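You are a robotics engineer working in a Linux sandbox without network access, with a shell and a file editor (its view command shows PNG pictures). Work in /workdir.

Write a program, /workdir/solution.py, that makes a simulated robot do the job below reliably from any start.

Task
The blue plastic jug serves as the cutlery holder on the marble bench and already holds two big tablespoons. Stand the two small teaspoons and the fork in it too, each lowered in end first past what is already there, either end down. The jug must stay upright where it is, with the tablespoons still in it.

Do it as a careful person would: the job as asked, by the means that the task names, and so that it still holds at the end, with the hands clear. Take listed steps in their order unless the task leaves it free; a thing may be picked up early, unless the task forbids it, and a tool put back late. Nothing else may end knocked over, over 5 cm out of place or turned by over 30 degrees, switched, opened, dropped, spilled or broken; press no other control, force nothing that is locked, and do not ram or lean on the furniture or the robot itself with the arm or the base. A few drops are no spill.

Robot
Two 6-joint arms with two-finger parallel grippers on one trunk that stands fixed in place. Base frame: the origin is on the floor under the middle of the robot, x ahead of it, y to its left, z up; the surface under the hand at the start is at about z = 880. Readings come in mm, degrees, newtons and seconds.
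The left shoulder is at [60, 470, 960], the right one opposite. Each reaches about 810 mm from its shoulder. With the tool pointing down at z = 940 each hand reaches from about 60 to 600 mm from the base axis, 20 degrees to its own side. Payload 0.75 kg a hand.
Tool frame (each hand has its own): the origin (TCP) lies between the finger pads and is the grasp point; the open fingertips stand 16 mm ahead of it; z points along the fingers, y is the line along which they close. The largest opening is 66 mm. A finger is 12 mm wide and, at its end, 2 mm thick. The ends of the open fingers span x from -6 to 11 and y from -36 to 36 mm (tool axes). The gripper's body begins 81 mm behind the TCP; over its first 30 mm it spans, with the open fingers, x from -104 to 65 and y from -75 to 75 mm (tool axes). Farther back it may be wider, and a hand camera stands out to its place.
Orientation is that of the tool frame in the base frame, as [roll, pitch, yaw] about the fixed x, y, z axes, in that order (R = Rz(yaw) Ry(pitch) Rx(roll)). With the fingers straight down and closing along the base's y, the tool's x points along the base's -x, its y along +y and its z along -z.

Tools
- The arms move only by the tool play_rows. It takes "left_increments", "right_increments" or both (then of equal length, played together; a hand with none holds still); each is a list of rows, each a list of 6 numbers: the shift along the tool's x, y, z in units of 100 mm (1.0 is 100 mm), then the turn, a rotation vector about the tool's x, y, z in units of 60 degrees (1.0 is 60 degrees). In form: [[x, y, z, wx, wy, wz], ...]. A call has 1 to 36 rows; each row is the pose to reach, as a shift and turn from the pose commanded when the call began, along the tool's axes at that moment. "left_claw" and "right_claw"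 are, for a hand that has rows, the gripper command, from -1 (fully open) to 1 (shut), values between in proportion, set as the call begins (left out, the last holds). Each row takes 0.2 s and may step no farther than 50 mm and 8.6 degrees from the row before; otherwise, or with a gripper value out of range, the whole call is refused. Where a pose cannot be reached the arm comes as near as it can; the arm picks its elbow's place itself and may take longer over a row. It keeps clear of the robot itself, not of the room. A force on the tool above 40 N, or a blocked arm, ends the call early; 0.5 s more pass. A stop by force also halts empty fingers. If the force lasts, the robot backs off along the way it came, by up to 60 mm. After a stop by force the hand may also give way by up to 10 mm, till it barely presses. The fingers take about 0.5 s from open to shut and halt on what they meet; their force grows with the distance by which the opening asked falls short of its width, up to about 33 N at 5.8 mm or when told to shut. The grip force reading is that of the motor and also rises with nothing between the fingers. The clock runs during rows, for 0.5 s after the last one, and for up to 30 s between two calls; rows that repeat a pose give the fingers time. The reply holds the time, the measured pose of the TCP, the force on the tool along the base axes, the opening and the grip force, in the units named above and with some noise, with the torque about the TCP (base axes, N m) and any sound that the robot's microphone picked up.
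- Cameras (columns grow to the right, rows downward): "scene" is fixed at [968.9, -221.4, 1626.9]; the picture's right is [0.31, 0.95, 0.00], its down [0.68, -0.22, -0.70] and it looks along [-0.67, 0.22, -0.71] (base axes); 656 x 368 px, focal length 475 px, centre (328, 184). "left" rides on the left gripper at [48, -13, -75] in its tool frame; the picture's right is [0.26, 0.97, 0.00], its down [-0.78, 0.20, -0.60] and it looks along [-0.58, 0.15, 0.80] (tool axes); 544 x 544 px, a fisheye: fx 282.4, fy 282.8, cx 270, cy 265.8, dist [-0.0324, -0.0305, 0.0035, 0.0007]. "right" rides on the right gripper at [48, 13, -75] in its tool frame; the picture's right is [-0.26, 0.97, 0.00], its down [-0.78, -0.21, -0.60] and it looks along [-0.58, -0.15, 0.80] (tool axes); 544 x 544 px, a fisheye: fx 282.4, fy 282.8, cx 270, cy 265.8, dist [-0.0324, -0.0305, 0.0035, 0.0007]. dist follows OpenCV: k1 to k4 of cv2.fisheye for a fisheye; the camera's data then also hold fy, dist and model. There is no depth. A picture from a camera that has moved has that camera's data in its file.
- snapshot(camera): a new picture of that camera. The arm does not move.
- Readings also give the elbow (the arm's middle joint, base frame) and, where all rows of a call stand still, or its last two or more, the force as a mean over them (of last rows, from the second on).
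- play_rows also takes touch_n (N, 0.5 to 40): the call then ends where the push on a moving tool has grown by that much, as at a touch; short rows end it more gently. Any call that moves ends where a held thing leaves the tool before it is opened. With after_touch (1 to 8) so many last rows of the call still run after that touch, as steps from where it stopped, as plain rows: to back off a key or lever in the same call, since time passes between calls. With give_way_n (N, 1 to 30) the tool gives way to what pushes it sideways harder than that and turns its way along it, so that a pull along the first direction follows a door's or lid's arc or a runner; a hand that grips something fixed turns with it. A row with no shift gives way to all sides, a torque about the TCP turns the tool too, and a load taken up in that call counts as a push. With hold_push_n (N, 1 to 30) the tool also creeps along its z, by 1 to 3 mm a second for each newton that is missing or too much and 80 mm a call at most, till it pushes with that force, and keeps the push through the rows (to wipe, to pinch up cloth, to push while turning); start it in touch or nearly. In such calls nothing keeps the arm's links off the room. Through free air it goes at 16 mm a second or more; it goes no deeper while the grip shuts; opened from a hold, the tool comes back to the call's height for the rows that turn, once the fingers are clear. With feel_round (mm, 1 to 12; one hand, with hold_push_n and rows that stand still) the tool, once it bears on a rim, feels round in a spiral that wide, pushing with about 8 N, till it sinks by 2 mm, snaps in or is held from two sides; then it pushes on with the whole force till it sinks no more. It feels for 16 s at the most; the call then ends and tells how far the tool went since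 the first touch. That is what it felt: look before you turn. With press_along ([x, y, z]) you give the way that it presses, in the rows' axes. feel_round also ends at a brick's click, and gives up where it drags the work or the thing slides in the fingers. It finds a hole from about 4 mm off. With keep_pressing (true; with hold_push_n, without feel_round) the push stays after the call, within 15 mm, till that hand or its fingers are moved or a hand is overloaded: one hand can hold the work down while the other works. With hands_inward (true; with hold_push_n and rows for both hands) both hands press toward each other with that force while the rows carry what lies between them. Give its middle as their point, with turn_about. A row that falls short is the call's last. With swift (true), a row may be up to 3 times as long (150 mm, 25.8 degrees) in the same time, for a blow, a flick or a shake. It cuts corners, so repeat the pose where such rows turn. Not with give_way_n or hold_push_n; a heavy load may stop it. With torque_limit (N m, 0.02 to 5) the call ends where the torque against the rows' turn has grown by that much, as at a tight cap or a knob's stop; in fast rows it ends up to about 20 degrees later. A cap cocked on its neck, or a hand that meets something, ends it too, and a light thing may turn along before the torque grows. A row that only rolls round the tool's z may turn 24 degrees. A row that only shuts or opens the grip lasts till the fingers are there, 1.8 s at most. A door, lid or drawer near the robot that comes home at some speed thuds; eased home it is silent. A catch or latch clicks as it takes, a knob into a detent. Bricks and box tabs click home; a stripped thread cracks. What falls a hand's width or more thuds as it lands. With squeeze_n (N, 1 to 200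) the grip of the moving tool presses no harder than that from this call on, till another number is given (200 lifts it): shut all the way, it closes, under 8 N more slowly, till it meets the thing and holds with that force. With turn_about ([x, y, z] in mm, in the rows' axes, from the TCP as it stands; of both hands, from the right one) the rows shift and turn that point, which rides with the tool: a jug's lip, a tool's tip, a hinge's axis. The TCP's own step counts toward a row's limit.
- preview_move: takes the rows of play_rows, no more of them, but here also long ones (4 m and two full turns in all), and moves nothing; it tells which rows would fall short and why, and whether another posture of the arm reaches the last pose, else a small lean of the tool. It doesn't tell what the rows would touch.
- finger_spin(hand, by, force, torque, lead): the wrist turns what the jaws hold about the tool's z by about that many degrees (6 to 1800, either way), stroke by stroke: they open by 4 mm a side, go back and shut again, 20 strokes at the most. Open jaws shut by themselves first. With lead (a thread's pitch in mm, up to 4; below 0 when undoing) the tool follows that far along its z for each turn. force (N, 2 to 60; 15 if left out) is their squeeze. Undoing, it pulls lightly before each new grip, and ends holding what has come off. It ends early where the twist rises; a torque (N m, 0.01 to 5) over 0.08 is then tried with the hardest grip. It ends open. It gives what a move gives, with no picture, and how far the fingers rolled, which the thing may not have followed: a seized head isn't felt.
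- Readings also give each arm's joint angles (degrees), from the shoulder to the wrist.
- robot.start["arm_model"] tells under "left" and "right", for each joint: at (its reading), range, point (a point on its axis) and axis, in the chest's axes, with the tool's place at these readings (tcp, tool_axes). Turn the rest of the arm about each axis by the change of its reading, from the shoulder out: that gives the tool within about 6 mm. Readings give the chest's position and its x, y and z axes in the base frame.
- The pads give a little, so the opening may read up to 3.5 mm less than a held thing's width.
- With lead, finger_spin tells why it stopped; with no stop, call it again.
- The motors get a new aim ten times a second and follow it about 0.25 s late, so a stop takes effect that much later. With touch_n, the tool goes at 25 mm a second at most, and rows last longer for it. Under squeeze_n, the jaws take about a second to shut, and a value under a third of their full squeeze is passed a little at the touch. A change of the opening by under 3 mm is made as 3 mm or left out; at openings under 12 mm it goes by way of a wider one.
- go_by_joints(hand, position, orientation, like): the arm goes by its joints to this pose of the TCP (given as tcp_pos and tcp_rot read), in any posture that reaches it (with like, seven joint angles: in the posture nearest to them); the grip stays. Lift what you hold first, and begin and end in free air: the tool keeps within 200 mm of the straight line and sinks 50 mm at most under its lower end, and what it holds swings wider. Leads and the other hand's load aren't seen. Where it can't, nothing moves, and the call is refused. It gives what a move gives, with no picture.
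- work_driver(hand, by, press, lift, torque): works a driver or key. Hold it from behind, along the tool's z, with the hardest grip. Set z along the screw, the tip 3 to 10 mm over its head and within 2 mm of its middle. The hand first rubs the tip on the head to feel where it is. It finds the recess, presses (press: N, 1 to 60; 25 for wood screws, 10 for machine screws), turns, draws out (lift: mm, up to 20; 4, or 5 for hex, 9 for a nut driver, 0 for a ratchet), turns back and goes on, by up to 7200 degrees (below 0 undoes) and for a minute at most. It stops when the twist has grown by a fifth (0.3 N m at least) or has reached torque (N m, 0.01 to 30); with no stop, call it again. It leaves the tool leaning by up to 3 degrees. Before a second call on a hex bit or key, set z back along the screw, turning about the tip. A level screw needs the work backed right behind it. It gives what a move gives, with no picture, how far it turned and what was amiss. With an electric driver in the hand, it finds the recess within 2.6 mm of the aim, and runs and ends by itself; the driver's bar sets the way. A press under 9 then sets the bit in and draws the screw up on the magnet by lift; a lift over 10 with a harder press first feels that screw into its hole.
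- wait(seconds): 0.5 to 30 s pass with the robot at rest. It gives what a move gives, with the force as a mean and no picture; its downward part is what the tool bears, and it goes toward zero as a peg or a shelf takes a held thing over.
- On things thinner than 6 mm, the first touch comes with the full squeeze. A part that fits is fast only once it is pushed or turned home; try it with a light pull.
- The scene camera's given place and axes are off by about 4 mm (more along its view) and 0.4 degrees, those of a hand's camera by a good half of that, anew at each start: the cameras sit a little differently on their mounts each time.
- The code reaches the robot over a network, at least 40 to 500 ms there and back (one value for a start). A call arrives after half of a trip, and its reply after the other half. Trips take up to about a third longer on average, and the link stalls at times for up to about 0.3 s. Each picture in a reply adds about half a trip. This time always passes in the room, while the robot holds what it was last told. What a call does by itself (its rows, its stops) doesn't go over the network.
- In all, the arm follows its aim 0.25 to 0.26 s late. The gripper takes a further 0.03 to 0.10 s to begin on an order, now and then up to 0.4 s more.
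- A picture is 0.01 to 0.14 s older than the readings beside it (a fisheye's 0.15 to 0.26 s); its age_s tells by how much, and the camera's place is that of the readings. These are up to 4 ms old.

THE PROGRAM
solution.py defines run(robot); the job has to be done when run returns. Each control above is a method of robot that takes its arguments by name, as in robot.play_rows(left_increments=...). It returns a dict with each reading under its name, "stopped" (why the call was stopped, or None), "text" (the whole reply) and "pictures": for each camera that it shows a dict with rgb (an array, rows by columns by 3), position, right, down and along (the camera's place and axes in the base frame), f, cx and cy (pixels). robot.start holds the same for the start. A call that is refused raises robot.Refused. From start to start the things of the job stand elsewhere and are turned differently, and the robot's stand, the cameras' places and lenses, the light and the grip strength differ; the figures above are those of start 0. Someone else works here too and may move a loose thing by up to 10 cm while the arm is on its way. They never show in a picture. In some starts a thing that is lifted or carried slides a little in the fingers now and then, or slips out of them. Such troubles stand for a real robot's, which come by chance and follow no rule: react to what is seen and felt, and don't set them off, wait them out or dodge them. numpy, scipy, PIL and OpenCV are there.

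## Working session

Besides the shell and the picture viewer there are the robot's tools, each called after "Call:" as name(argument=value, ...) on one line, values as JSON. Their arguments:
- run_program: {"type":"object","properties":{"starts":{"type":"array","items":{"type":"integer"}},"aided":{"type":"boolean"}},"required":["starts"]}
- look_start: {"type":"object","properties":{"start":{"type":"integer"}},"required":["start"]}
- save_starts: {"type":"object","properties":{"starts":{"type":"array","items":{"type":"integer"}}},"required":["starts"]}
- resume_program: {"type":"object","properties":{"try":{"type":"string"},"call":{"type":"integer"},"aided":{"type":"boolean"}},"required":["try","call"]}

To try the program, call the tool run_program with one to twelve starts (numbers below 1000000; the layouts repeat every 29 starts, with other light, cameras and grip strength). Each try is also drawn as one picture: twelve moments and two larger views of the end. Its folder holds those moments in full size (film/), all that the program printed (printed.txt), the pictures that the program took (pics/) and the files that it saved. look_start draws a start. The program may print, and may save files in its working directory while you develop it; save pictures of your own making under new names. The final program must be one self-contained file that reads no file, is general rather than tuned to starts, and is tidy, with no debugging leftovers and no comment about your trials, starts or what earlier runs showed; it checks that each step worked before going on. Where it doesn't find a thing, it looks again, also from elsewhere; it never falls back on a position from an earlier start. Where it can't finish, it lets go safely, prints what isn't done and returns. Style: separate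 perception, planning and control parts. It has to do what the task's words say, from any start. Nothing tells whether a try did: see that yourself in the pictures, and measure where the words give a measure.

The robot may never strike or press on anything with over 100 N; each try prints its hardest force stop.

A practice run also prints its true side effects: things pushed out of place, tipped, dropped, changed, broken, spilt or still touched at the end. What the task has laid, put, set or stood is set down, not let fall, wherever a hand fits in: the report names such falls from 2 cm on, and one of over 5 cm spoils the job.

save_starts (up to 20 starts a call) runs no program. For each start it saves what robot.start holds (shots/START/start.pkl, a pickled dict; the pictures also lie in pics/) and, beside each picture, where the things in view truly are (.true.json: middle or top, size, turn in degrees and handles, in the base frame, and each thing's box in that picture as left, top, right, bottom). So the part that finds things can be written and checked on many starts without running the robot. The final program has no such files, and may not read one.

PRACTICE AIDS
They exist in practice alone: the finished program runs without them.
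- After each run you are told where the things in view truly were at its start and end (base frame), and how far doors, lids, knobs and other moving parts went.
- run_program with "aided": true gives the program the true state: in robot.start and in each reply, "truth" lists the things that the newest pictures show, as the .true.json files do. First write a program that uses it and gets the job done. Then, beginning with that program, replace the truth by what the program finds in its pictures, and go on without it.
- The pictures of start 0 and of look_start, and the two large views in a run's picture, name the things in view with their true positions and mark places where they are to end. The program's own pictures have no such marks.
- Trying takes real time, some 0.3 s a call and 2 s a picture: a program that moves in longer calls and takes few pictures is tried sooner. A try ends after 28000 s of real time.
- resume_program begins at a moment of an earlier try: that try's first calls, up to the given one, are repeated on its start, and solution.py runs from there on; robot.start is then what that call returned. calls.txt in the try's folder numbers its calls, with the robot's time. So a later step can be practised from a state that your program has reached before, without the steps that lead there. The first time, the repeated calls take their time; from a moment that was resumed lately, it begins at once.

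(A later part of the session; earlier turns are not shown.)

```bash
cd /workdir; ls; ls src dev; wc -l src/*.py; cat dev/build.sh; cat solution.py | head -40
```

```text
dev
pics
runs
shots
solution.py
src
start0
dev:
all.py
arm0.py
base.py
build.sh
cam.py
dbg.py
e1.py
e2.py
e3.py
e4.py
e5.py
e6.py
e7.py
e8.py
inject.py
kin.py
lib.py
m.png
m1.png
m2.png
m4.png
m6.png
mk_rel.py
mont.py
o1.txt
o2.txt
pics.py
plib.py
score.pkl
score2.pkl
show.py
sub.py
sum.py
t_all.py
t_body.py
t_brk.py
t_brk2.py
t_brk3.py
t_cal.py
t_desc.py
t_f1.py
t_f2.py
t_find.py
t_floor.py
t_force.py
t_g.py
t_gap.py
t_gl1.py
t_gl2.py
t_gl3.py
t_gl4.py
t_gl5.py
t_held.py
t_jug.py
t_jug2.py
t_land.py
t_lean.py
t_mask.py
t_mask2.py
t_mask3.py
t_moved.py
t_nadir.py
t_nadir2.py
t_near.py
t_occ.py
t_occ2.py
t_occ3.py
t_occ4.py
t_occ5.py
t_one.py
t_over.py
t_over2.py
t_pair.py
t_parts.py
t_piv.py
t_plan.py
t_plan2.py
t_plan3.py
t_plan4.py
t_rect.py
t_rel.py
t_rimz.py
t_rimz2.py
t_score.py
t_score2.py
t_score3.py
t_sides.py
t_sides2.py
t_state.py
t_stem1.py
t_stem2.py
t_stem3.py
t_stem4.py
t_steps.py
t_tail.py
t_tail2.py
t_tail3.py
t_tb.py
t_tb2.py
t_td.py
t_track.py
t_x.py
t_yaw.py
tr.sh
wave.sh
x1.py
x2.py

src:
a_head.py
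b_see.py
c_see2.py
d_room.py
f_arm.py
g_route.py
h_grasp.py
m_control.py
p_job.py
  169 src/a_head.py
  261 src/b_see.py
  157 src/c_see2.py
  170 src/d_room.py
  184 src/f_arm.py
  116 src/g_route.py
  269 src/h_grasp.py
  202 src/m_control.py
  305 src/p_job.py
 1833 total
#!/bin/bash
# usage: build.sh [extra files appended]
cd /workdir; cat src/[a-y]_*.py "$@" > solution.py; python3 -m py_compile solution.py && wc -l solution.py; rm -rf __pycache__
def run(robot):
    r = robot.start
    print({k: r[k] for k in ("time_s", "right_tcp_pos", "right_tcp_rot", "right_ft_force", "right_gripper_width") if k in r})
    for cam in ("right", "scene"):
        for t in robot.snapshot(camera=cam)["truth"]:
            if t["name"] in ("fork", "jug", "teaspoon", "tablespoon"):
                print(cam, {k: v for k, v in t.items() if k != "size"})
```

```bash
cd /workdir; cat src/p_job.py
```

```text
# ----------------------------------------------------------------------------------------------
# The job
# ----------------------------------------------------------------------------------------------

class Job:
    MAX_MOVES = 24

    def __init__(self, robot):
        self.robot = robot
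        self.arms = {hand: Arm(robot, hand) for hand in ("left", "right")}
        self.room = Room()
        self.missing = Counter({TEASPOON: 2, FORK: 1})
        self.unconfirmed = self.missing.copy()
        self.searched_out = set()
        self.hints, self.glimpses, self.misses = [], [], []
        self.parked = set()
        self.taken_from = None
        self.spent_spots = []
        self.failures = Counter()

    # Looking

    def park(self, *hands):
        for hand in set(hands or self.arms) - self.parked:
            arm = self.arms[hand]
            arm.go(arm.rest_joints, self.room)
            self.parked.add(hand)

    def use(self, hand):
        """The arm to work with, once the other one is out of its way."""
        self.park(*(set(self.arms) - {hand}))
        self.parked.discard(hand)
        return self.arms[hand]

    def look(self, plan):
        """A view from whichever arm has the better plan for it, or None if neither has one."""
        plans = [(found[0] + 0.5 * (hand in self.parked), hand, found[1]) for hand, arm in self.arms.items()
                 if (found := plan(replace(arm.body, opening=FULL_OPENING), self.room, arm.joints))]
        if not plans:
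            return None
        _, hand, joints = min(plans, key=lambda found: found[0])
        arm = self.use(hand)
        arm.go(joints, self.room)
        if arm.body.opening < FULL_OPENING:
            arm.grip(FULL_OPENING)
        view = arm.look()
        self.room.take_in(view)
        return view

    def look_at_scene(self):
        """Find the jug, the bare bench and likely pieces with the fixed camera."""
        self.park()
        view = View(self.robot.snapshot(camera="scene")["pictures"]["scene"])
        self.room.note_jug(find_jug(view))
        self.room.take_in(view)
        self.hints = find_pieces(view, *REACHED_AREA, self.room.may_hold)

    def look_into_jug(self):
        """Find the rim, and the sectors that the handle and the cutlery take up."""
        for sideways_cost in (1.0, 0.1):
            jug = self.room.jug
            view = jug and self.look(partial(plan_jug_look, sideways_cost=sideways_cost))
            rim = view and fit_rim(view, jug.rim, 120)
            if rim:
                self.room.note_jug(np.r_[rim.centre[:2], BENCH_Z])
                jug.note_sectors(stem_sectors(view, rim), handle_sectors(view, rim))
                jug.occupied = occupied_sectors(view, rim)
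                if not jug.stems.all():
                    return
            self.look_at_scene()
            for target in self.room.sweep():
                if self.room.jug is None and (view := self.look(partial(plan_bench_look, target=target))):
                    self.room.note_jug(find_jug(view))
        raise Setback("the jug's rim and the tablespoons in it were not found")

    def trust(self, piece):
        """A sighting's score, less something for each time that nothing could be taken there."""
        return piece.score - 0.05 * sum(level_distance(piece.centre, missed) < 30 for missed in self.misses)

    def best(self, shape, sightings, least):
        """The three most trusted sightings of a shape, if they are above some level."""
        fitting = [piece for piece in sightings if piece.shape is shape and self.trust(piece) > least]
        return sorted(fitting, key=self.trust, reverse=True)[:3]

    def look_for(self, shape, target, slants=LOOK_SLANTS):
        """Look for a shape round a place, from above and then from the side, where the glare falls elsewhere."""
        for slant in slants:
            view = self.look(partial(plan_bench_look, target=target, slant=slant))
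            seen = [] if view is None else find_pieces(view, target - 210, target + 210, self.room.may_hold)
            self.glimpses += seen
            sure = [piece for piece in seen if self.trust(piece) > SURE_SCORE]
            self.room.note_pieces(sure, target)
            if sure := [piece for piece in sure if piece.shape is shape]:
                return min(sure, key=lambda piece: level_distance(piece.centre, target))
        return None

    def look_round(self, shape, places, slants=LOOK_SLANTS):
        """The first piece of this shape that shows round these places, seen from close by; else None."""
        for index, target in enumerate(places):
            if any(level_distance(target, earlier) < 40 for earlier in places[:index]):
                continue
            piece = self.look_for(shape, target, slants)
            if piece and level_distance(piece.centre, target) > 110:
                piece = self.look_for(shape, piece.centre)
            if piece:
                return piece
        return None

    def follow_hints(self, shape, least):
        """Look for a shape where it was last seen from close by, and where the fixed camera suggests."""
        known = [piece for piece in self.room.pieces if piece.shape is shape]
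        return self.look_round(shape, [piece.centre for piece in known + self.best(shape, self.hints, least)])

    def search(self, shape):
        """Look for a shape all over the bench, from above and from the side; at last, make do with a glimpse."""
        self.look_at_scene()
        self.glimpses = []
        piece = self.follow_hints(shape, 0.35)
        for slant in LOOK_SLANTS:
            piece = piece or self.look_round(shape, self.room.sweep(), [slant])
            piece = piece or self.look_round(shape, [it.centre for it in self.best(shape, self.glimpses, LIKELY_SCORE)])
        return piece or next(iter(self.best(shape, self.glimpses, LIKELY_SCORE)), None)

    def next_piece(self):
        """The piece to work on, teaspoons first; None once a last look finds the bench clear of them."""
        for shape in self.missing:
            if self.missing[shape] > 0 and shape not in self.searched_out:
                if piece := self.follow_hints(shape, 0.35) or self.search(shape):
                    return piece
                self.searched_out.add(shape)
        self.look_at_scene()
        return next(filter(None, (self.follow_hints(shape, 0.4) for shape in self.missing)), None)

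    # Handling

    def take(self, arm, piece, grasp):
        """Come down on the piece, correcting by the hand's camera, pinch it and lift it."""
        arm.grip(GRASP_OPENING, rows=1)
        above = grasp.look_pose(piece.centre, piece.heading, LOOK_HEIGHTS[0])
        arm.go(arm.kinematics.solve(above), self.room)
        score, fit = track_piece(arm.look(), piece, above.axes[:, 1])
        if score < 0.4 or level_distance(fit.centre, piece.centre) > 45:
            raise Setback(f"the {piece.shape.name} is not where it was")
        arm.slide(grasp.look_pose(fit.centre, fit.heading, LOOK_HEIGHTS[1]).untwisted(fit.twist), 16.0)
        score, fit = track_piece(arm.look(), fit.piece, above.axes[:, 1], fit)
        if score < 0.3 or np.abs(fit.twist).max() > 11:
            raise Setback(f"the {piece.shape.name} was lost from view")
        pose = grasp.pose(fit.centre, fit.heading).untwisted(fit.twist)
        arm.come_down(pose)
        arm.touch_down(pose)
        if grasp.roll:
            arm.grip(ROLLED_OPENING)
            arm.touch_down(pose)
        self.room.note_pieces([], piece.centre, within=1.0)
        self.taken_from = fit.piece
        arm.pinch(grasp.hold())
        if not arm.holds():
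            arm.let_go(GRASP_OPENING)
        arm.slide(pose.shifted(45 * UP), 8.0, free=False)
        arm.check_hold()

    def lay_down(self, arm, spot):
        """Set what the arm holds down on the bench and leave it."""
        pose = arm.body.hold.grasp.pose(spot.centre, spot.heading)
        arm.go(arm.kinematics.solve(pose.shifted(45 * UP)), self.room)
        arm.come_down(pose)
        arm.touch_down(pose)
        arm.let_go()
        self.room.note_pieces([spot], spot.centre, within=1.0)
        arm.slide(pose.shifted(60 * UP), free=False)

    def choose_placing(self, arm):
        placing = plan_placing(arm.body, self.room, arm.body.hold)
        if placing is None:
            raise Setback(f"there is no way into the jug for the {arm.body.hold.shape.name}")
        return placing

    def sight_rim(self, arm, entry):
        """The rim as the carrying hand sees it on its way to an entry posture."""
        for sideways_cost, travel_cost in ((0.1, 1 / 15), (1.0, 1 / 100)):
            if look := plan_jug_look(arm.body, self.room, entry, sideways_cost, travel_cost):
                arm.go(look[1], self.room)
                view, expected = arm.look(), self.room.jug.rim
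                if rim := fit_rim(view, expected, 30) or fit_rim(view, expected, 130):
                    if level_distance(rim.centre, expected) < 30:
                        return rim
                    self.room.note_jug(np.r_[rim.centre[:2], BENCH_Z])
                    break
        raise Setback("the jug is not where it was")

    def carry_to_jug(self, arm):
        """Hang what the arm holds over the jug; returns its way in and the rim as this hand sees it."""
        body, placing = arm.body, self.choose_placing(arm)
        rim = self.sight_rim(arm, placing.joints(body, self.room.jug.rim, ENTRY_HEIGHT))
        arm.go(placing.joints(body, rim.centre, ENTRY_HEIGHT), self.room)
        arm.check_hold()
        if pivot := find_pivot(arm.look(), arm.pose, body.hold):
            body.hold = body.hold.pivoted(pivot)
            placing = self.choose_placing(arm)
            arm.go(placing.joints(body, rim.centre, ENTRY_HEIGHT), self.room)
        return placing, rim.piece

    def lower_into_jug(self, arm, placing, rim):
        """Lower what the arm holds to the jug's floor, steering by the rim."""
        fit = OutlineFit(rim, DESCENT_SPREAD)
        for start, stop in zip(DESCENT_STOPS, DESCENT_STOPS[1:]):
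            view = arm.look()
            fit.add(view, blue_excess(view), (24.0, 12.0, 6.0, 3.0, 2.0))
            heights = np.r_[np.linspace(start, stop, int((start - stop) / 8) + 2)[1:], 0.0]
            way = placing.joints(arm.body, fit.centre, heights, fit.twist)
            arm.follow(way[:-1])
            arm.check_hold()
        short = placing.foot[2] - JUG_FLOOR
        touched = arm.touch_down(arm.kinematics.pose(way[-1]), 10.0 - short, push=2.0, up=UP + placing.slope)
        arm.lean_over(placing.heading, 0.0 if short and not touched else LAST_LIFT)
        arm.check_hold()

    def stand_in_jug(self, arm):
        """Stand what the arm holds in the jug, and see that it leans on the wall there."""
        jug, shape = self.room.jug, arm.body.hold.shape
        placing, rim = self.carry_to_jug(arm)
        self.lower_into_jug(arm, placing, rim)
        arm.let_go()
        self.missing[shape] -= 1
        before = jug.occupied
        jug.add(placing.resting(shape, placing.side))
        arm.withdraw()
        self.look_into_jug()
        side = new_side(before, jug.occupied, placing.side)
        if side is None:
            print(f"A {shape.name} was let go in the jug but does not show; looking for it round the jug.")
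            self.look_for(shape, jug.foot)
            return
        if abs(wrap(side - placing.side)) > 15:
            jug.replace_last(placing.resting(shape, side))
        self.unconfirmed[shape] -= 1
        print(f"A {shape.name} stands in the jug.")

    def empty_hands(self):
        """Lay what may still be held on a free spot near where it was taken from."""
        for hand, arm in self.arms.items():
            if arm.body.hold is not None:
                holder = arm.body, arm.body.hold.grasp
                spot = plan_spot(self.room, self.taken_from, holder, holder, [])
                self.lay_down(self.use(hand), spot[1] if spot else self.taken_from)

    def work_on(self, piece):
        """Make the next move with a piece; its place and the approach count as failed until they have worked."""
        self.misses.append(piece.centre)
        bodies = {hand: arm.body for hand, arm in self.arms.items()}
        move = plan_move(bodies, self.room, piece, self.spent_spots, self.failures)
        if move is None:
            raise Setback(f"the {piece.shape.name} cannot be taken where it lies")
        arm = self.use(move.hand)
        self.failures[approach(move.hand, move.grasp)] += 1
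        self.take(arm, piece, move.grasp)
        self.misses = [missed for missed in self.misses if level_distance(missed, piece.centre) > 30]
        self.hints = [hint for hint in self.hints if level_distance(hint.centre, piece.centre) > 40]
        if move.spot is None:
            self.stand_in_jug(arm)
            self.spent_spots, self.failures = [], Counter()
        else:
            self.lay_down(arm, move.spot)
            self.spent_spots.append(move.spot)
            self.failures[approach(move.hand, move.grasp)] -= 1

    def work(self):
        self.room.note_jug(find_jug(View(self.robot.start["pictures"]["scene"])))
        for arm in self.arms.values():
            arm.rear_up()
        troubled = True
        for _ in range(self.MAX_MOVES):
            try:
                if troubled:
                    self.empty_hands()
                    self.look_at_scene()
                    self.look_into_jug()
                    troubled = False
                piece = self.next_piece()
                if piece is None:
                    break
                self.work_on(piece)
            except Setback as setback:
                print(f"Setback: {setback}.")
                troubled = True

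    def finish(self):
        """Leave the hands empty and clear, and say what is not done."""
        for step in (self.empty_hands, self.park):
            try:
                step()
            except Setback as setback:
                print(f"Setback: {setback}.")
        undone = [f"{count} {shape.name}" for shape, count in self.unconfirmed.items() if count > 0]
        print("Not seen to stand in the jug: " + " and ".join(undone) + "." if undone else "All three are in the jug.")


def run(robot):
    job = Job(robot)
    try:
        job.work()
    finally:
        job.finish()
```

```bash
cd /workdir; cat src/a_head.py src/c_see2.py src/d_room.py
```

```text
"""Stand two teaspoons and a fork in the blue jug that holds the tablespoons.

A piece is pinched by the edges of its handle with the tool leaning along it, so that it sticks out
ahead of the fingers.  It can then be hung end first and lowered to the jug's floor on the side
that is free.  A piece that cannot be taken that way where it lies is first laid down afresh.

Units are mm and degrees, in the base frame unless said otherwise.
"""
from collections import Counter
from dataclasses import dataclass, replace
from functools import lru_cache, partial
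from itertools import product

import cv2
import numpy as np
from scipy.ndimage import distance_transform_edt, map_coordinates, maximum_filter1d, white_tophat
from scipy.optimize import least_squares
from scipy.spatial.transform import Rotation

UP = np.array([0.0, 0.0, 1.0])
BENCH_Z = 880.0
WORK_AREA = ((170.0, -620.0), (760.0, 640.0))
REACHED_AREA = ((190.0, -520.0), (700.0, 600.0))

JUG_HEIGHT = 130.0
JUG_RIM_RADIUS = 58.0
JUG_BASE_RADIUS = 47.0
JUG_WALL = 3.0
JUG_FLOOR = 4.0
JUG_HANDLE_REACH = 107.0
JUG_HANDLE = np.array([(64, 116), (73, 116), (82, 115), (91, 113), (99, 108), (100, 95), (100, 82), (100, 69),
                       (100, 56), (98, 43), (88, 38), (77, 36), (66, 34)], float)
TABLESPOON_LENGTH = 178.0
CLUTTER_HEIGHT = 90.0

# A finger's cross sections: z, its two ends along x, and its two faces, counted outward from the pad.
FINGER = np.array([(16, -3, 11, 0, 2.5), (-38, -24, 22, 7, 24), (-45, -27, 28, 9, 30), (-55, -31, 30, 9, 33),
                   (-81, -24, 24, 9, 33)], float)


# ----------------------------------------------------------------------------------------------
# Geometry
# ----------------------------------------------------------------------------------------------

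def rotation(axis, angle):
    """Rotation matrices about one coordinate axis, for an angle or an array of them."""
    angle = np.radians(angle)
    a, b = (axis + 1) % 3, (axis + 2) % 3
    matrix = np.zeros(np.shape(angle) + (3, 3))
    matrix[..., axis, axis] = 1.0
    matrix[..., a, a] = matrix[..., b, b] = np.cos(angle)
    matrix[..., b, a], matrix[..., a, b] = np.sin(angle), -np.sin(angle)
    return matrix


rot_x, rot_y, rot_z = (partial(rotation, axis) for axis in range(3))


def transposed(matrix):
    return np.swapaxes(matrix, -1, -2)


def combinations(*values):
    """Every combination of the given values, as one flat array for each."""
    return [part.ravel().astype(float) for part in np.meshgrid(*values, indexing="ij")]


def turn(vector):
    """Rotation matrix of a rotation vector."""
    return Rotation.from_rotvec(vector, degrees=True).as_matrix()


def turn_vector(matrix):
    return Rotation.from_matrix(matrix).as_rotvec(degrees=True)


def toward(heading):
    """Level unit vectors along the given headings."""
    angle = np.radians(heading)
    return np.stack([np.cos(angle), np.sin(angle), np.zeros_like(angle)], -1)


def heading_of(vector):
    return np.degrees(np.arctan2(vector[..., 1], vector[..., 0]))


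def wrap(angle):
    return (angle + 180.0) % 360.0 - 180.0


def level_distance(a, b):
    return np.linalg.norm(np.asarray(a)[..., :2] - np.asarray(b)[..., :2], axis=-1)


@dataclass(frozen=True)
class Pose:
    """Position and axes of the tool; both may be stacks of many."""
    position: np.ndarray
    axes: np.ndarray

    def __getitem__(self, index):
        return Pose(self.position[index], self.axes[index])

    @staticmethod
    def putting(tool_point, at, axes):
        """The pose with these axes that has a point of the tool at a given place."""
        return Pose(at - axes @ np.asarray(tool_point, float), axes)

    def place(self, tool_points):
        return self.position[..., None, :] + tool_points @ transposed(self.axes)

    def shifted(self, by):
        return Pose(self.position + by, self.axes)

    def untwisted(self, twist):
        """The pose to command so that a tool with this twist truly has this one."""
        return Pose(self.position, turn(twist).T @ self.axes)


def leaning_tool(heading, lean):
    """Tool axes with the fingers leaning from straight down toward a heading, camera behind them."""
    return rot_z(heading) @ rot_y(180.0 - np.asarray(lean))


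def finger_corners(z, opening, side, pad=0.0):
    """The four corners of one finger's cross section, grown by pad, at places along the tool's z."""
    low, high, inner, outer = (np.interp(-z, -FINGER[:, 0], bound) for bound in FINGER[:, 1:].T)
    return np.stack([np.c_[x, side * (opening / 2 + out), z]
                     for x in (low - pad, high + pad) for out in (inner - pad, outer + pad)], 1)


@dataclass(frozen=True, eq=False)
class Shape:
    """Outline of a thing: points, their outward normals and the part that each belongs to."""
    name: str
    length: float
    solid_length: float
    points: np.ndarray
    normals: np.ndarray
    parts: np.ndarray


def cutlery_shape(name, solid_length, handle, head, notches=()):
    """Outline of a flat piece from its half width along its length, handle end first.

    Its parts are the two sides of the handle, those of the head, and the handle's end.  That end and
    the notches between tines get more points than their share: they tell how far along a place is.
    """
    x, half = np.array(handle + head, float).T
    arc = np.r_[0, np.cumsum(np.hypot(np.diff(x), np.diff(half)))]
    at = np.r_[np.arange(0.25, arc[1] - 1.0, 0.5), np.arange(arc[1] + 1.5, arc[-1], 2.5)]
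    side, ahead = (np.c_[np.interp(s, arc, x), np.interp(s, arc, half)] for s in (at, at + 0.1))
    normal = np.r_[(ahead - side)[:, ::-1] * [-1, 1], np.tile([1.0, 0.0], (len(notches), 1))]
    normal /= np.linalg.norm(normal, axis=1, keepdims=True)
    part = np.r_[np.select([at < arc[1], side[:, 0] > handle[-1][0]], [4, 2], 0), np.full(len(notches), 2)]
    points, normals = (np.c_[np.r_[values, values * [1, -1]], np.zeros(2 * len(values))]
                       for values in (np.vstack([side, *notches]), normal))
    return Shape(name, x[-1] - x[0], solid_length, points, normals, np.r_[part, np.minimum(part + 1, 4)])


TEASPOON = cutlery_shape("teaspoon", 124.0, [(-65, 0), (-65, 5.5), (26, 2.7)],
                         [(45.2 - 19.8 * np.cos(a), 14 * np.sin(a)) for a in np.linspace(0.4, np.pi, 14)])
FORK = cutlery_shape("fork", 192.0, [(-96, 0), (-96, 5.7), (30, 3)], [(45, 11), (75, 11), (96, 9.3)],
                     [(58.3, y) for y in (0.1, 0.4, 0.7, 5.6, 5.9, 6.2, 6.4, 6.7, 7.0)])
TEASPOON_BOWL = np.concatenate([toward(np.arange(0, 360, 18)) * [19.5 * size, 14 * size, 0]
                                + [105, 0, 6 * size ** 2 - 3.5] for size in (1.0, 0.75, 0.4)])
PIECE_Z = 4.0
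RIM_NORMALS = toward(np.arange(0.0, 360.0, 3.0))
JUG_RIM = Shape("rim", 2 * JUG_RIM_RADIUS, 0.0, JUG_RIM_RADIUS * RIM_NORMALS, RIM_NORMALS, np.zeros(120, int))


def disc(radius):
    return cv2.getStructuringElement(cv2.MORPH_ELLIPSE, (2 * int(round(radius)) + 1,) * 2)


def blueness(view):
    """0 on grey things, about 1 on the jug, whether lit or shaded."""
    red, green, blue = cv2.GaussianBlur(view.rgb, (0, 0), 0.6).transpose(2, 0, 1)
    return np.clip(2.0 * (blue - np.maximum(red, 0.9 * green)) / (blue + 12.0), 0.0, 1.0)


def find_jug(view):
    """Foot of the jug's axis, where both its base and its mouth would lie on blue; None if unseen."""
    blue = cv2.morphologyEx(((blueness(view) > 0.6) * view.usable).astype(np.float32), cv2.MORPH_CLOSE, disc(3))
    cover = 0.0
    for height, radius in ((0.0, JUG_BASE_RADIUS), (JUG_HEIGHT, JUG_RIM_RADIUS)):
        grid = Grid(*WORK_AREA, 2.0, BENCH_Z + height)
        kernel = disc(radius / grid.cell).astype(np.float32)
        cover = cover + cv2.filter2D(view.sample(blue, view.project(grid.points)), -1, kernel / kernel.sum()) / 2
    if cover.max() < 0.6:
        return None
    return np.r_[grid.points[cover > cover.max() - 0.01][:, :2].mean(axis=0), BENCH_Z]


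def blue_excess(view):
    return 0.3 * (view.rgb[..., 2] - view.rgb[..., 0])


def fit_rim(view, near, reach):
    """Fit of the jug's rim within reach of a place, or None if it does not show there."""
    blue = blue_excess(view)
    span = reach + JUG_RIM_RADIUS + 10
    grid = Grid(near - span, near + span, 3.0, near[2])
    fits = []
    for guess in outline_guesses(edge_field(view, blue, grid), grid, JUG_RIM, [0.0], 3):
        fit = OutlineFit(guess, RIM_SPREAD)
        support = fit.add(view, blue, (10.0, 6.0, 3.0, 2.0))
        borne_out = np.nansum(support) > max(10, 0.4 * np.isfinite(support).sum())
        if borne_out and np.linalg.norm(fit.centre - near) < reach:
            fits.append((np.nansum(support), fit))
    return max(fits, key=lambda scored: scored[0])[1] if fits else None


def sector_points(radii, heights):
    """Points at the given radii and heights over the jug's foot, in a row for each sector."""
    return toward(SECTORS)[:, None] * np.reshape(radii, (-1, 1)) + np.multiply.outer(heights, UP)


def sample_sectors(view, rim, image, radii, heights):
    pixels = view.project(rim.centre - JUG_HEIGHT * UP + sector_points(radii, heights), rim.twist)
    return np.where(view.shows(pixels), view.sample(image, pixels), np.nan)


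def paleness(view):
    red, _, blue = cv2.GaussianBlur(view.rgb, (0, 0), 0.6).transpose(2, 0, 1)
    return red / (blue + 30)


def stem_sectors(view, rim):
    """Sectors where something pale, and narrower than a sheen, runs from inside the jug up to its rim."""
    pale = sample_sectors(view, rim, paleness(view), np.arange(44.0, 55.0, 2.0), JUG_HEIGHT)
    pale = white_tophat(np.nan_to_num(pale), (15, 1), mode="wrap")
    strength = maximum_filter1d(pale, 3, axis=0, mode="wrap").min(axis=1)
    return strength > max(0.1, 0.25 * strength.max())


def occupied_sectors(view, rim):
    """Sectors where a pale handle leans toward the jug's wall, whether or not it reaches the rim."""
    pale = np.nan_to_num(sample_sectors(view, rim, paleness(view), np.linspace(38, 49, 7), np.linspace(88, 118, 7)))
    ridge = pale - (np.roll(pale, 5, axis=0) + np.roll(pale, -5, axis=0)) / 2
    return np.median(maximum_filter1d(ridge, 3, axis=0, mode="wrap"), axis=1) > 0.13


def new_side(before, after, expected):
    """The expected side if it is occupied, else the nearest one that has become so, or None."""
    fresh = SECTORS[after & (~maximum_filter1d(before, 7, mode="wrap") | (np.abs(wrap(SECTORS - expected)) < 12))]
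    if len(fresh) < 2:
        return None
    nearest = fresh[np.abs(wrap(fresh - expected)).argmin()]
    offsets = wrap(fresh - nearest)
    return nearest + offsets[np.abs(offsets) < 25].mean()


def handle_sectors(view, rim):
    """Sectors where the blue of a handle shows beside the jug."""
    blue = (blueness(view) > 0.7).astype(np.float32)
    body = sector_points([JUG_RIM_RADIUS + 5, JUG_BASE_RADIUS + 10], [0.0, -JUG_HEIGHT]).reshape(-1, 3)
    cv2.fillConvexPoly(blue, cv2.convexHull(view.project(rim.centre + body, rim.twist).astype(np.int32)), 0.0)
    shown = np.nansum(sample_sectors(view, rim, blue, *JUG_HANDLE.T), axis=1)
    return shown > max(3.0, 0.8 * shown.max())


def pale_contrast(view, points):
    """How much paler the outline round some points is than the blue about it."""
    outline = cv2.convexHull(np.round(8 * view.project(points)).astype(np.int32))
    zones = np.zeros_like(view.usable)
    cv2.polylines(zones, [outline], True, 1, 6, shift=3)
    cv2.fillConvexPoly(zones, outline, 2, shift=3)
    around, inside = (view.rgb[..., 0][zones * view.usable == zone] for zone in (1, 2))
    if min(len(around), len(inside)) < 25:
        return 0.0
    return (inside.mean() - around.mean()) * min(1.0, np.sqrt(len(inside) / 90))


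def pivot_by_bowl(view, pose, hold):
    contrast, pitch = max((pale_contrast(view, hold.pivoted(pitch, yaw).place(pose, TEASPOON_BOWL)), pitch)
                          for pitch, yaw in product(range(-10, 21), range(-5, 6)))
    return pitch if contrast > 15 and abs(pitch) > 1 else 0


def pivot_by_handle(view, pose, hold):
    """Edges of either sign count, so their directions are doubled, as the squares of complex numbers."""
    down, right = np.gradient(cv2.GaussianBlur(view.grey, (0, 0), 1.2))
    edges = (right + 1j * down) ** 2 / (right ** 2 + down ** 2 + 4.0) * view.usable
    edges = cv2.GaussianBlur(np.dstack([edges.real, edges.imag]).astype(np.float32), (0, 0), 2.5)
    points = hold.shape.points + [hold.shape.length / 2, 0.0, -1.5]
    near_end = points[:, 0] < hold.grasp.from_end - 18
    points = points[near_end] - np.outer(np.arange(-12, 29, 1.5), [1, 0, 0])[:, None]
    outlines = points, points + 0.1 * np.cross(UP, hold.shape.normals[near_end])

    def support(turned):
        at, ahead = (view.project(turned.place(pose, outline)) for outline in outlines)
        along = np.angle((ahead - at) @ [1, 1j])
        return np.max(-(view.sample(edges, at) @ [1, 1j] * np.exp(-2j * along)).real.mean(axis=1))

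    score, pitch = max((support(hold.pivoted(pitch, yaw)), pitch)
                       for pitch, yaw in product(range(-8, 27), range(-7, 8)))
    return pitch if score > 0.4 and pitch > 4 else 0


def find_pivot(view, pose, hold):
    """By how much a piece held over the jug has turned about the pinch; 0 if that does not show.

    A teaspoon's bowl shows against the jug's blue; of the fork, the handle's end is near the camera.
    """
    return (pivot_by_bowl if hold.shape is TEASPOON else pivot_by_handle)(view, pose, hold)


def bare_bench(view, grid):
    """Cells where the view shows plain marble; veins and cutlery, thin and bright, count as such."""
    pixels = view.project(grid.points)
    seen = view.shows(pixels)
    rgb = view.sample(cv2.GaussianBlur(view.rgb, (0, 0), 1.0), pixels) + 8.0
    light = rgb.mean(axis=2)
    tint = cv2.GaussianBlur(np.dstack([rgb[..., 0] - rgb[..., 2], 2 * rgb[..., 1] - rgb[..., 0] - rgb[..., 2]])
                            / light[..., None], (0, 0), 1.0)
    likely = seen & (light > 0.75 * np.percentile(light[seen], 75)) & (np.abs(tint).max(axis=2) < 0.3)
    if likely.sum() < 500:
        return np.zeros_like(seen)
    off_tint = np.abs(tint - np.median(tint[likely], axis=0)) / [0.13, 0.055]
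    level = np.log(cv2.morphologyEx(light, cv2.MORPH_OPEN, disc(16 / grid.cell)))
    step = np.hypot(*np.gradient(cv2.GaussianBlur(level, (0, 0), 0.8))) / grid.cell
    bare = seen & (off_tint.max(axis=2) < 1) & (light > 0.5 * np.median(light[likely])) & (step < 0.022)
    bare = cv2.morphologyEx(bare.astype(np.uint8), cv2.MORPH_OPEN, disc(14 / grid.cell))
    count, label, stats, _ = cv2.connectedComponentsWithStats(bare)
    return (bare > 0) & (stats[:, cv2.CC_STAT_AREA] * grid.cell ** 2 > 9000)[label]


def crowding(apart):
    """What it costs to stand a piece on a side that is this far from a teaspoon's, whose bowl needs room."""
    return np.interp(np.abs(wrap(apart)), (0, 40, 50, 60, 75), (12.0, 9.0, 4.0, 0.5, 0.0))


class Jug:
    """The jug as an obstacle.  Until it has been looked into, every sector counts as taken."""

    FIELD_LOW, FIELD_SHAPE, FIELD_CELL = np.array([-171.0, -171.0, 0.0]), (115, 115, 92), 3.0

    def __init__(self, foot):
        self.foot, self.added = foot, []
        self.occupied = np.ones(len(SECTORS), bool)
        self.set_sectors(self.occupied, self.occupied)

    @property
    def rim(self):
        return self.foot + JUG_HEIGHT * UP

    def set_sectors(self, stems, handle):
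        """A stem stands for a tablespoon, steep or slanting; where no handle showed, the stems hide it."""
        self.stems, self.handle = stems, handle
        outline = np.concatenate([np.linspace(a, b, 5) for a, b in zip(JUG_HANDLE, JUG_HANDLE[1:])])
        points = [sector_points(*(outline + [out, 0]).T)[handle if handle.any() else stems] + UP * up
                  for out in (-3, 4) for up in (-3, 4)]
        for foot_radius, across in product(np.arange(-12.0, 30.0, 6.0), np.arange(-18.0, 19.0, 3.0)):
            run = np.array([JUG_RIM_RADIUS - 5 - foot_radius, JUG_HEIGHT])
            along = np.arange(0, TABLESPOON_LENGTH, 3.0)
            along = along[(across == 0) | (np.hypot((along - 30) / 30, across / 19) < 1)]
            line = [foot_radius, JUG_FLOOR] + np.outer(along, run / np.linalg.norm(run))
            points.append((sector_points(*line.T) + across * toward(SECTORS + 90)[:, None])[stems])
        points = np.concatenate([part.reshape(-1, 3) for part in points + self.added])
        free = np.ones(self.FIELD_SHAPE, bool)
        free[tuple(np.round((points - self.FIELD_LOW) / self.FIELD_CELL).astype(int).T)] = False
        self.field = (distance_transform_edt(free) * self.FIELD_CELL - 2.0).astype(np.float32)

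    def note_sectors(self, stems, handle):
        """Take in what a look has shown; once pieces have been added, only stems near the known ones count."""
        if self.added:
            stems, handle = stems & maximum_filter1d(self.stems, 25, mode="wrap"), self.handle
        if stems.any():
            self.set_sectors(stems, handle)

    def add(self, points):
        """Count in a piece that now stands in the jug, given by points over the jug's foot, its own foot first."""
        self.added.append(points)
        self.set_sectors(self.stems, self.handle)

    def replace_last(self, points):
        del self.added[-1]
        self.add(points)

    def taken_sides(self):
        """The sides of each added piece's foot and top; if a top has slid away, also those seen to be occupied."""
        taken = [heading_of(points[[0, points[:, 2].argmax()]]) for points in self.added]
        if not all(self.occupied[np.abs(wrap(SECTORS - top)) < 12].any() for _, top in taken):
            taken.append(SECTORS[self.occupied & ~maximum_filter1d(self.stems, 9, mode="wrap")])
        return taken

    def side_costs(self, sides, radii):
        """What it costs to stand a piece's foot on these sides, for the nearness of those that are taken.

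        The tablespoons' bowls lie near the middle, so a foot at a smaller radius counts as nearer to them.
        """
        to_stems = np.abs(wrap(SECTORS[self.stems] - sides[:, None])).min(axis=1) + 3 * (radii - 22)
        return (8 * shortfall(to_stems, 85, 35) + 25 * shortfall(to_stems, 57, 35)
                + sum(crowding(sides[:, None] - taken).max(axis=1, initial=0.0) for taken in self.taken_sides()))

    def wall_distance(self, points):
        radius, height = level_distance(points, self.foot), points[..., 2] - self.foot[2]
        wall_height = np.clip(height, 0, JUG_HEIGHT)
        wall_radius = np.interp(wall_height, [0, JUG_HEIGHT], [JUG_BASE_RADIUS, JUG_RIM_RADIUS]) - JUG_WALL / 2
        return np.hypot(radius - wall_radius, height - wall_height) - JUG_WALL / 2

    def cutlery_distance(self, points):
        """Distance to what stands in the jug, and to its handle."""
        index = np.moveaxis((points - self.foot - self.FIELD_LOW) / self.FIELD_CELL, -1, 0)
        return map_coordinates(self.field, index, order=1, cval=1000.0)

    def distance(self, points):
        return np.minimum(self.wall_distance(points), self.cutlery_distance(points))


class Room:
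    """What is known of the bench: where it is bare, the jug, and the pieces that lie about."""

    def __init__(self):
        self.grid = Grid(*WORK_AREA, 3.0, BENCH_Z)
        self.votes = np.zeros(self.grid.points.shape[:2])
        self.jug, self.pieces = None, []
        self.front_edge = WORK_AREA[0][0]
        self.to_clutter = np.full(self.votes.shape, 1000.0)

    def take_in(self, view):
        """Let one more view vote on where the bench is bare; where the jug's blue hides it, it has no say."""
        pixels = view.project(self.grid.points)
        hidden = view.sample(cv2.dilate((blueness(view) > 0.6).astype(np.uint8), disc(4)), pixels) > 0
        seen, bare = view.shows(pixels) & ~hidden, bare_bench(view, self.grid)
        first_view = not self.votes.any()
        self.votes += np.where(bare, 1.0, -1.0) * seen * (1.0 if view.on_hand else 0.6)
        if view.on_hand or first_view:
            self._find_front_edge(view, seen, bare)
        self.update_clutter()

    def _find_front_edge(self, view, seen, bare):
        first, columns = bare.argmax(axis=0), np.arange(bare.shape[1])
        edge = self.grid.points[first, columns]
        valid = (first > 5) & seen[first - 5, columns] & ((self.votes > 0).argmax(axis=0) > first - 25)
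        if view.on_hand:
            valid &= np.abs(edge[:, 1] - view.position[1]) < 200
        if valid.sum() > 30:
            self.front_edge = np.median(edge[valid, 0])

    def note_jug(self, foot):
        if foot is not None and self.jug is None:
            self.jug = Jug(foot)
        elif foot is not None:
            self.jug.foot = foot

    def note_pieces(self, seen, around, within=100.0):
        """Replace the pieces known near a place, and earlier sightings of the same ones, by those seen now."""
        self.pieces = seen + [old for old in self.pieces if level_distance(old.centre, around) > within
                              and all(np.median(new.distance(old.spine())) > 30 for new in seen)]
        self.update_clutter()

    def may_hold(self, piece):
        """Whether a piece could lie there: on the bench, mostly on bare marble, and not under the jug."""
        spine = piece.spine()
        return (self.to_front_edge(piece.centre) > -20 and np.median(self.grid.read(self.to_clutter, spine)) > -25
                and (self.jug is None or piece.distance(self.jug.foot) > JUG_BASE_RADIUS - 10))

    def sweep(self):
        """Places from which the whole bench within reach is seen, row by row."""
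        (_, right), (far, left) = REACHED_AREA
        rows = np.arange(self.front_edge + 90, far - 40, 160)
        sides = np.linspace(left - 80, right + 80, 7)
        return [np.array([x, y, BENCH_Z]) for row, x in enumerate(rows) for y in sides[::(-1) ** row]]

    def update_clutter(self):
        points = self.grid.points
        known = (self.votes > 0) | (self.to_front_edge(points) < 30)
        for piece in self.pieces:
            known |= piece.distance(points) < 35
        if self.jug is not None:
            known |= level_distance(points, self.jug.foot) < JUG_HANDLE_REACH
        self.to_clutter = (distance_transform_edt(known) - distance_transform_edt(~known)) * self.grid.cell

    def to_front_edge(self, points):
        return points[..., 0] - self.front_edge

    def clutter_distance(self, points):
        out, over = self.grid.read(self.to_clutter, points), points[..., 2] - BENCH_Z - CLUTTER_HEIGHT
        return np.hypot(np.maximum(out, 0), np.maximum(over, 0)) + np.minimum(np.maximum(out, over), 0)

    def things_distance(self, points):
        distance = self.clutter_distance(points)
        return distance if self.jug is None else np.minimum(distance, self.jug.distance(points))

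    def distance(self, points):
        return np.minimum(self.things_distance(points), points[..., 2] - BENCH_Z)

    def pieces_distance(self, points, besides):
        over = np.maximum(points[..., 2] - BENCH_Z - 2 * PIECE_Z, 0)
        distance = np.full(over.shape, 1000.0)
        for piece in self.pieces:
            if piece is not besides:
                distance = np.minimum(distance, np.hypot(np.maximum(piece.distance(points) - 12, 0), over))
        return distance
```

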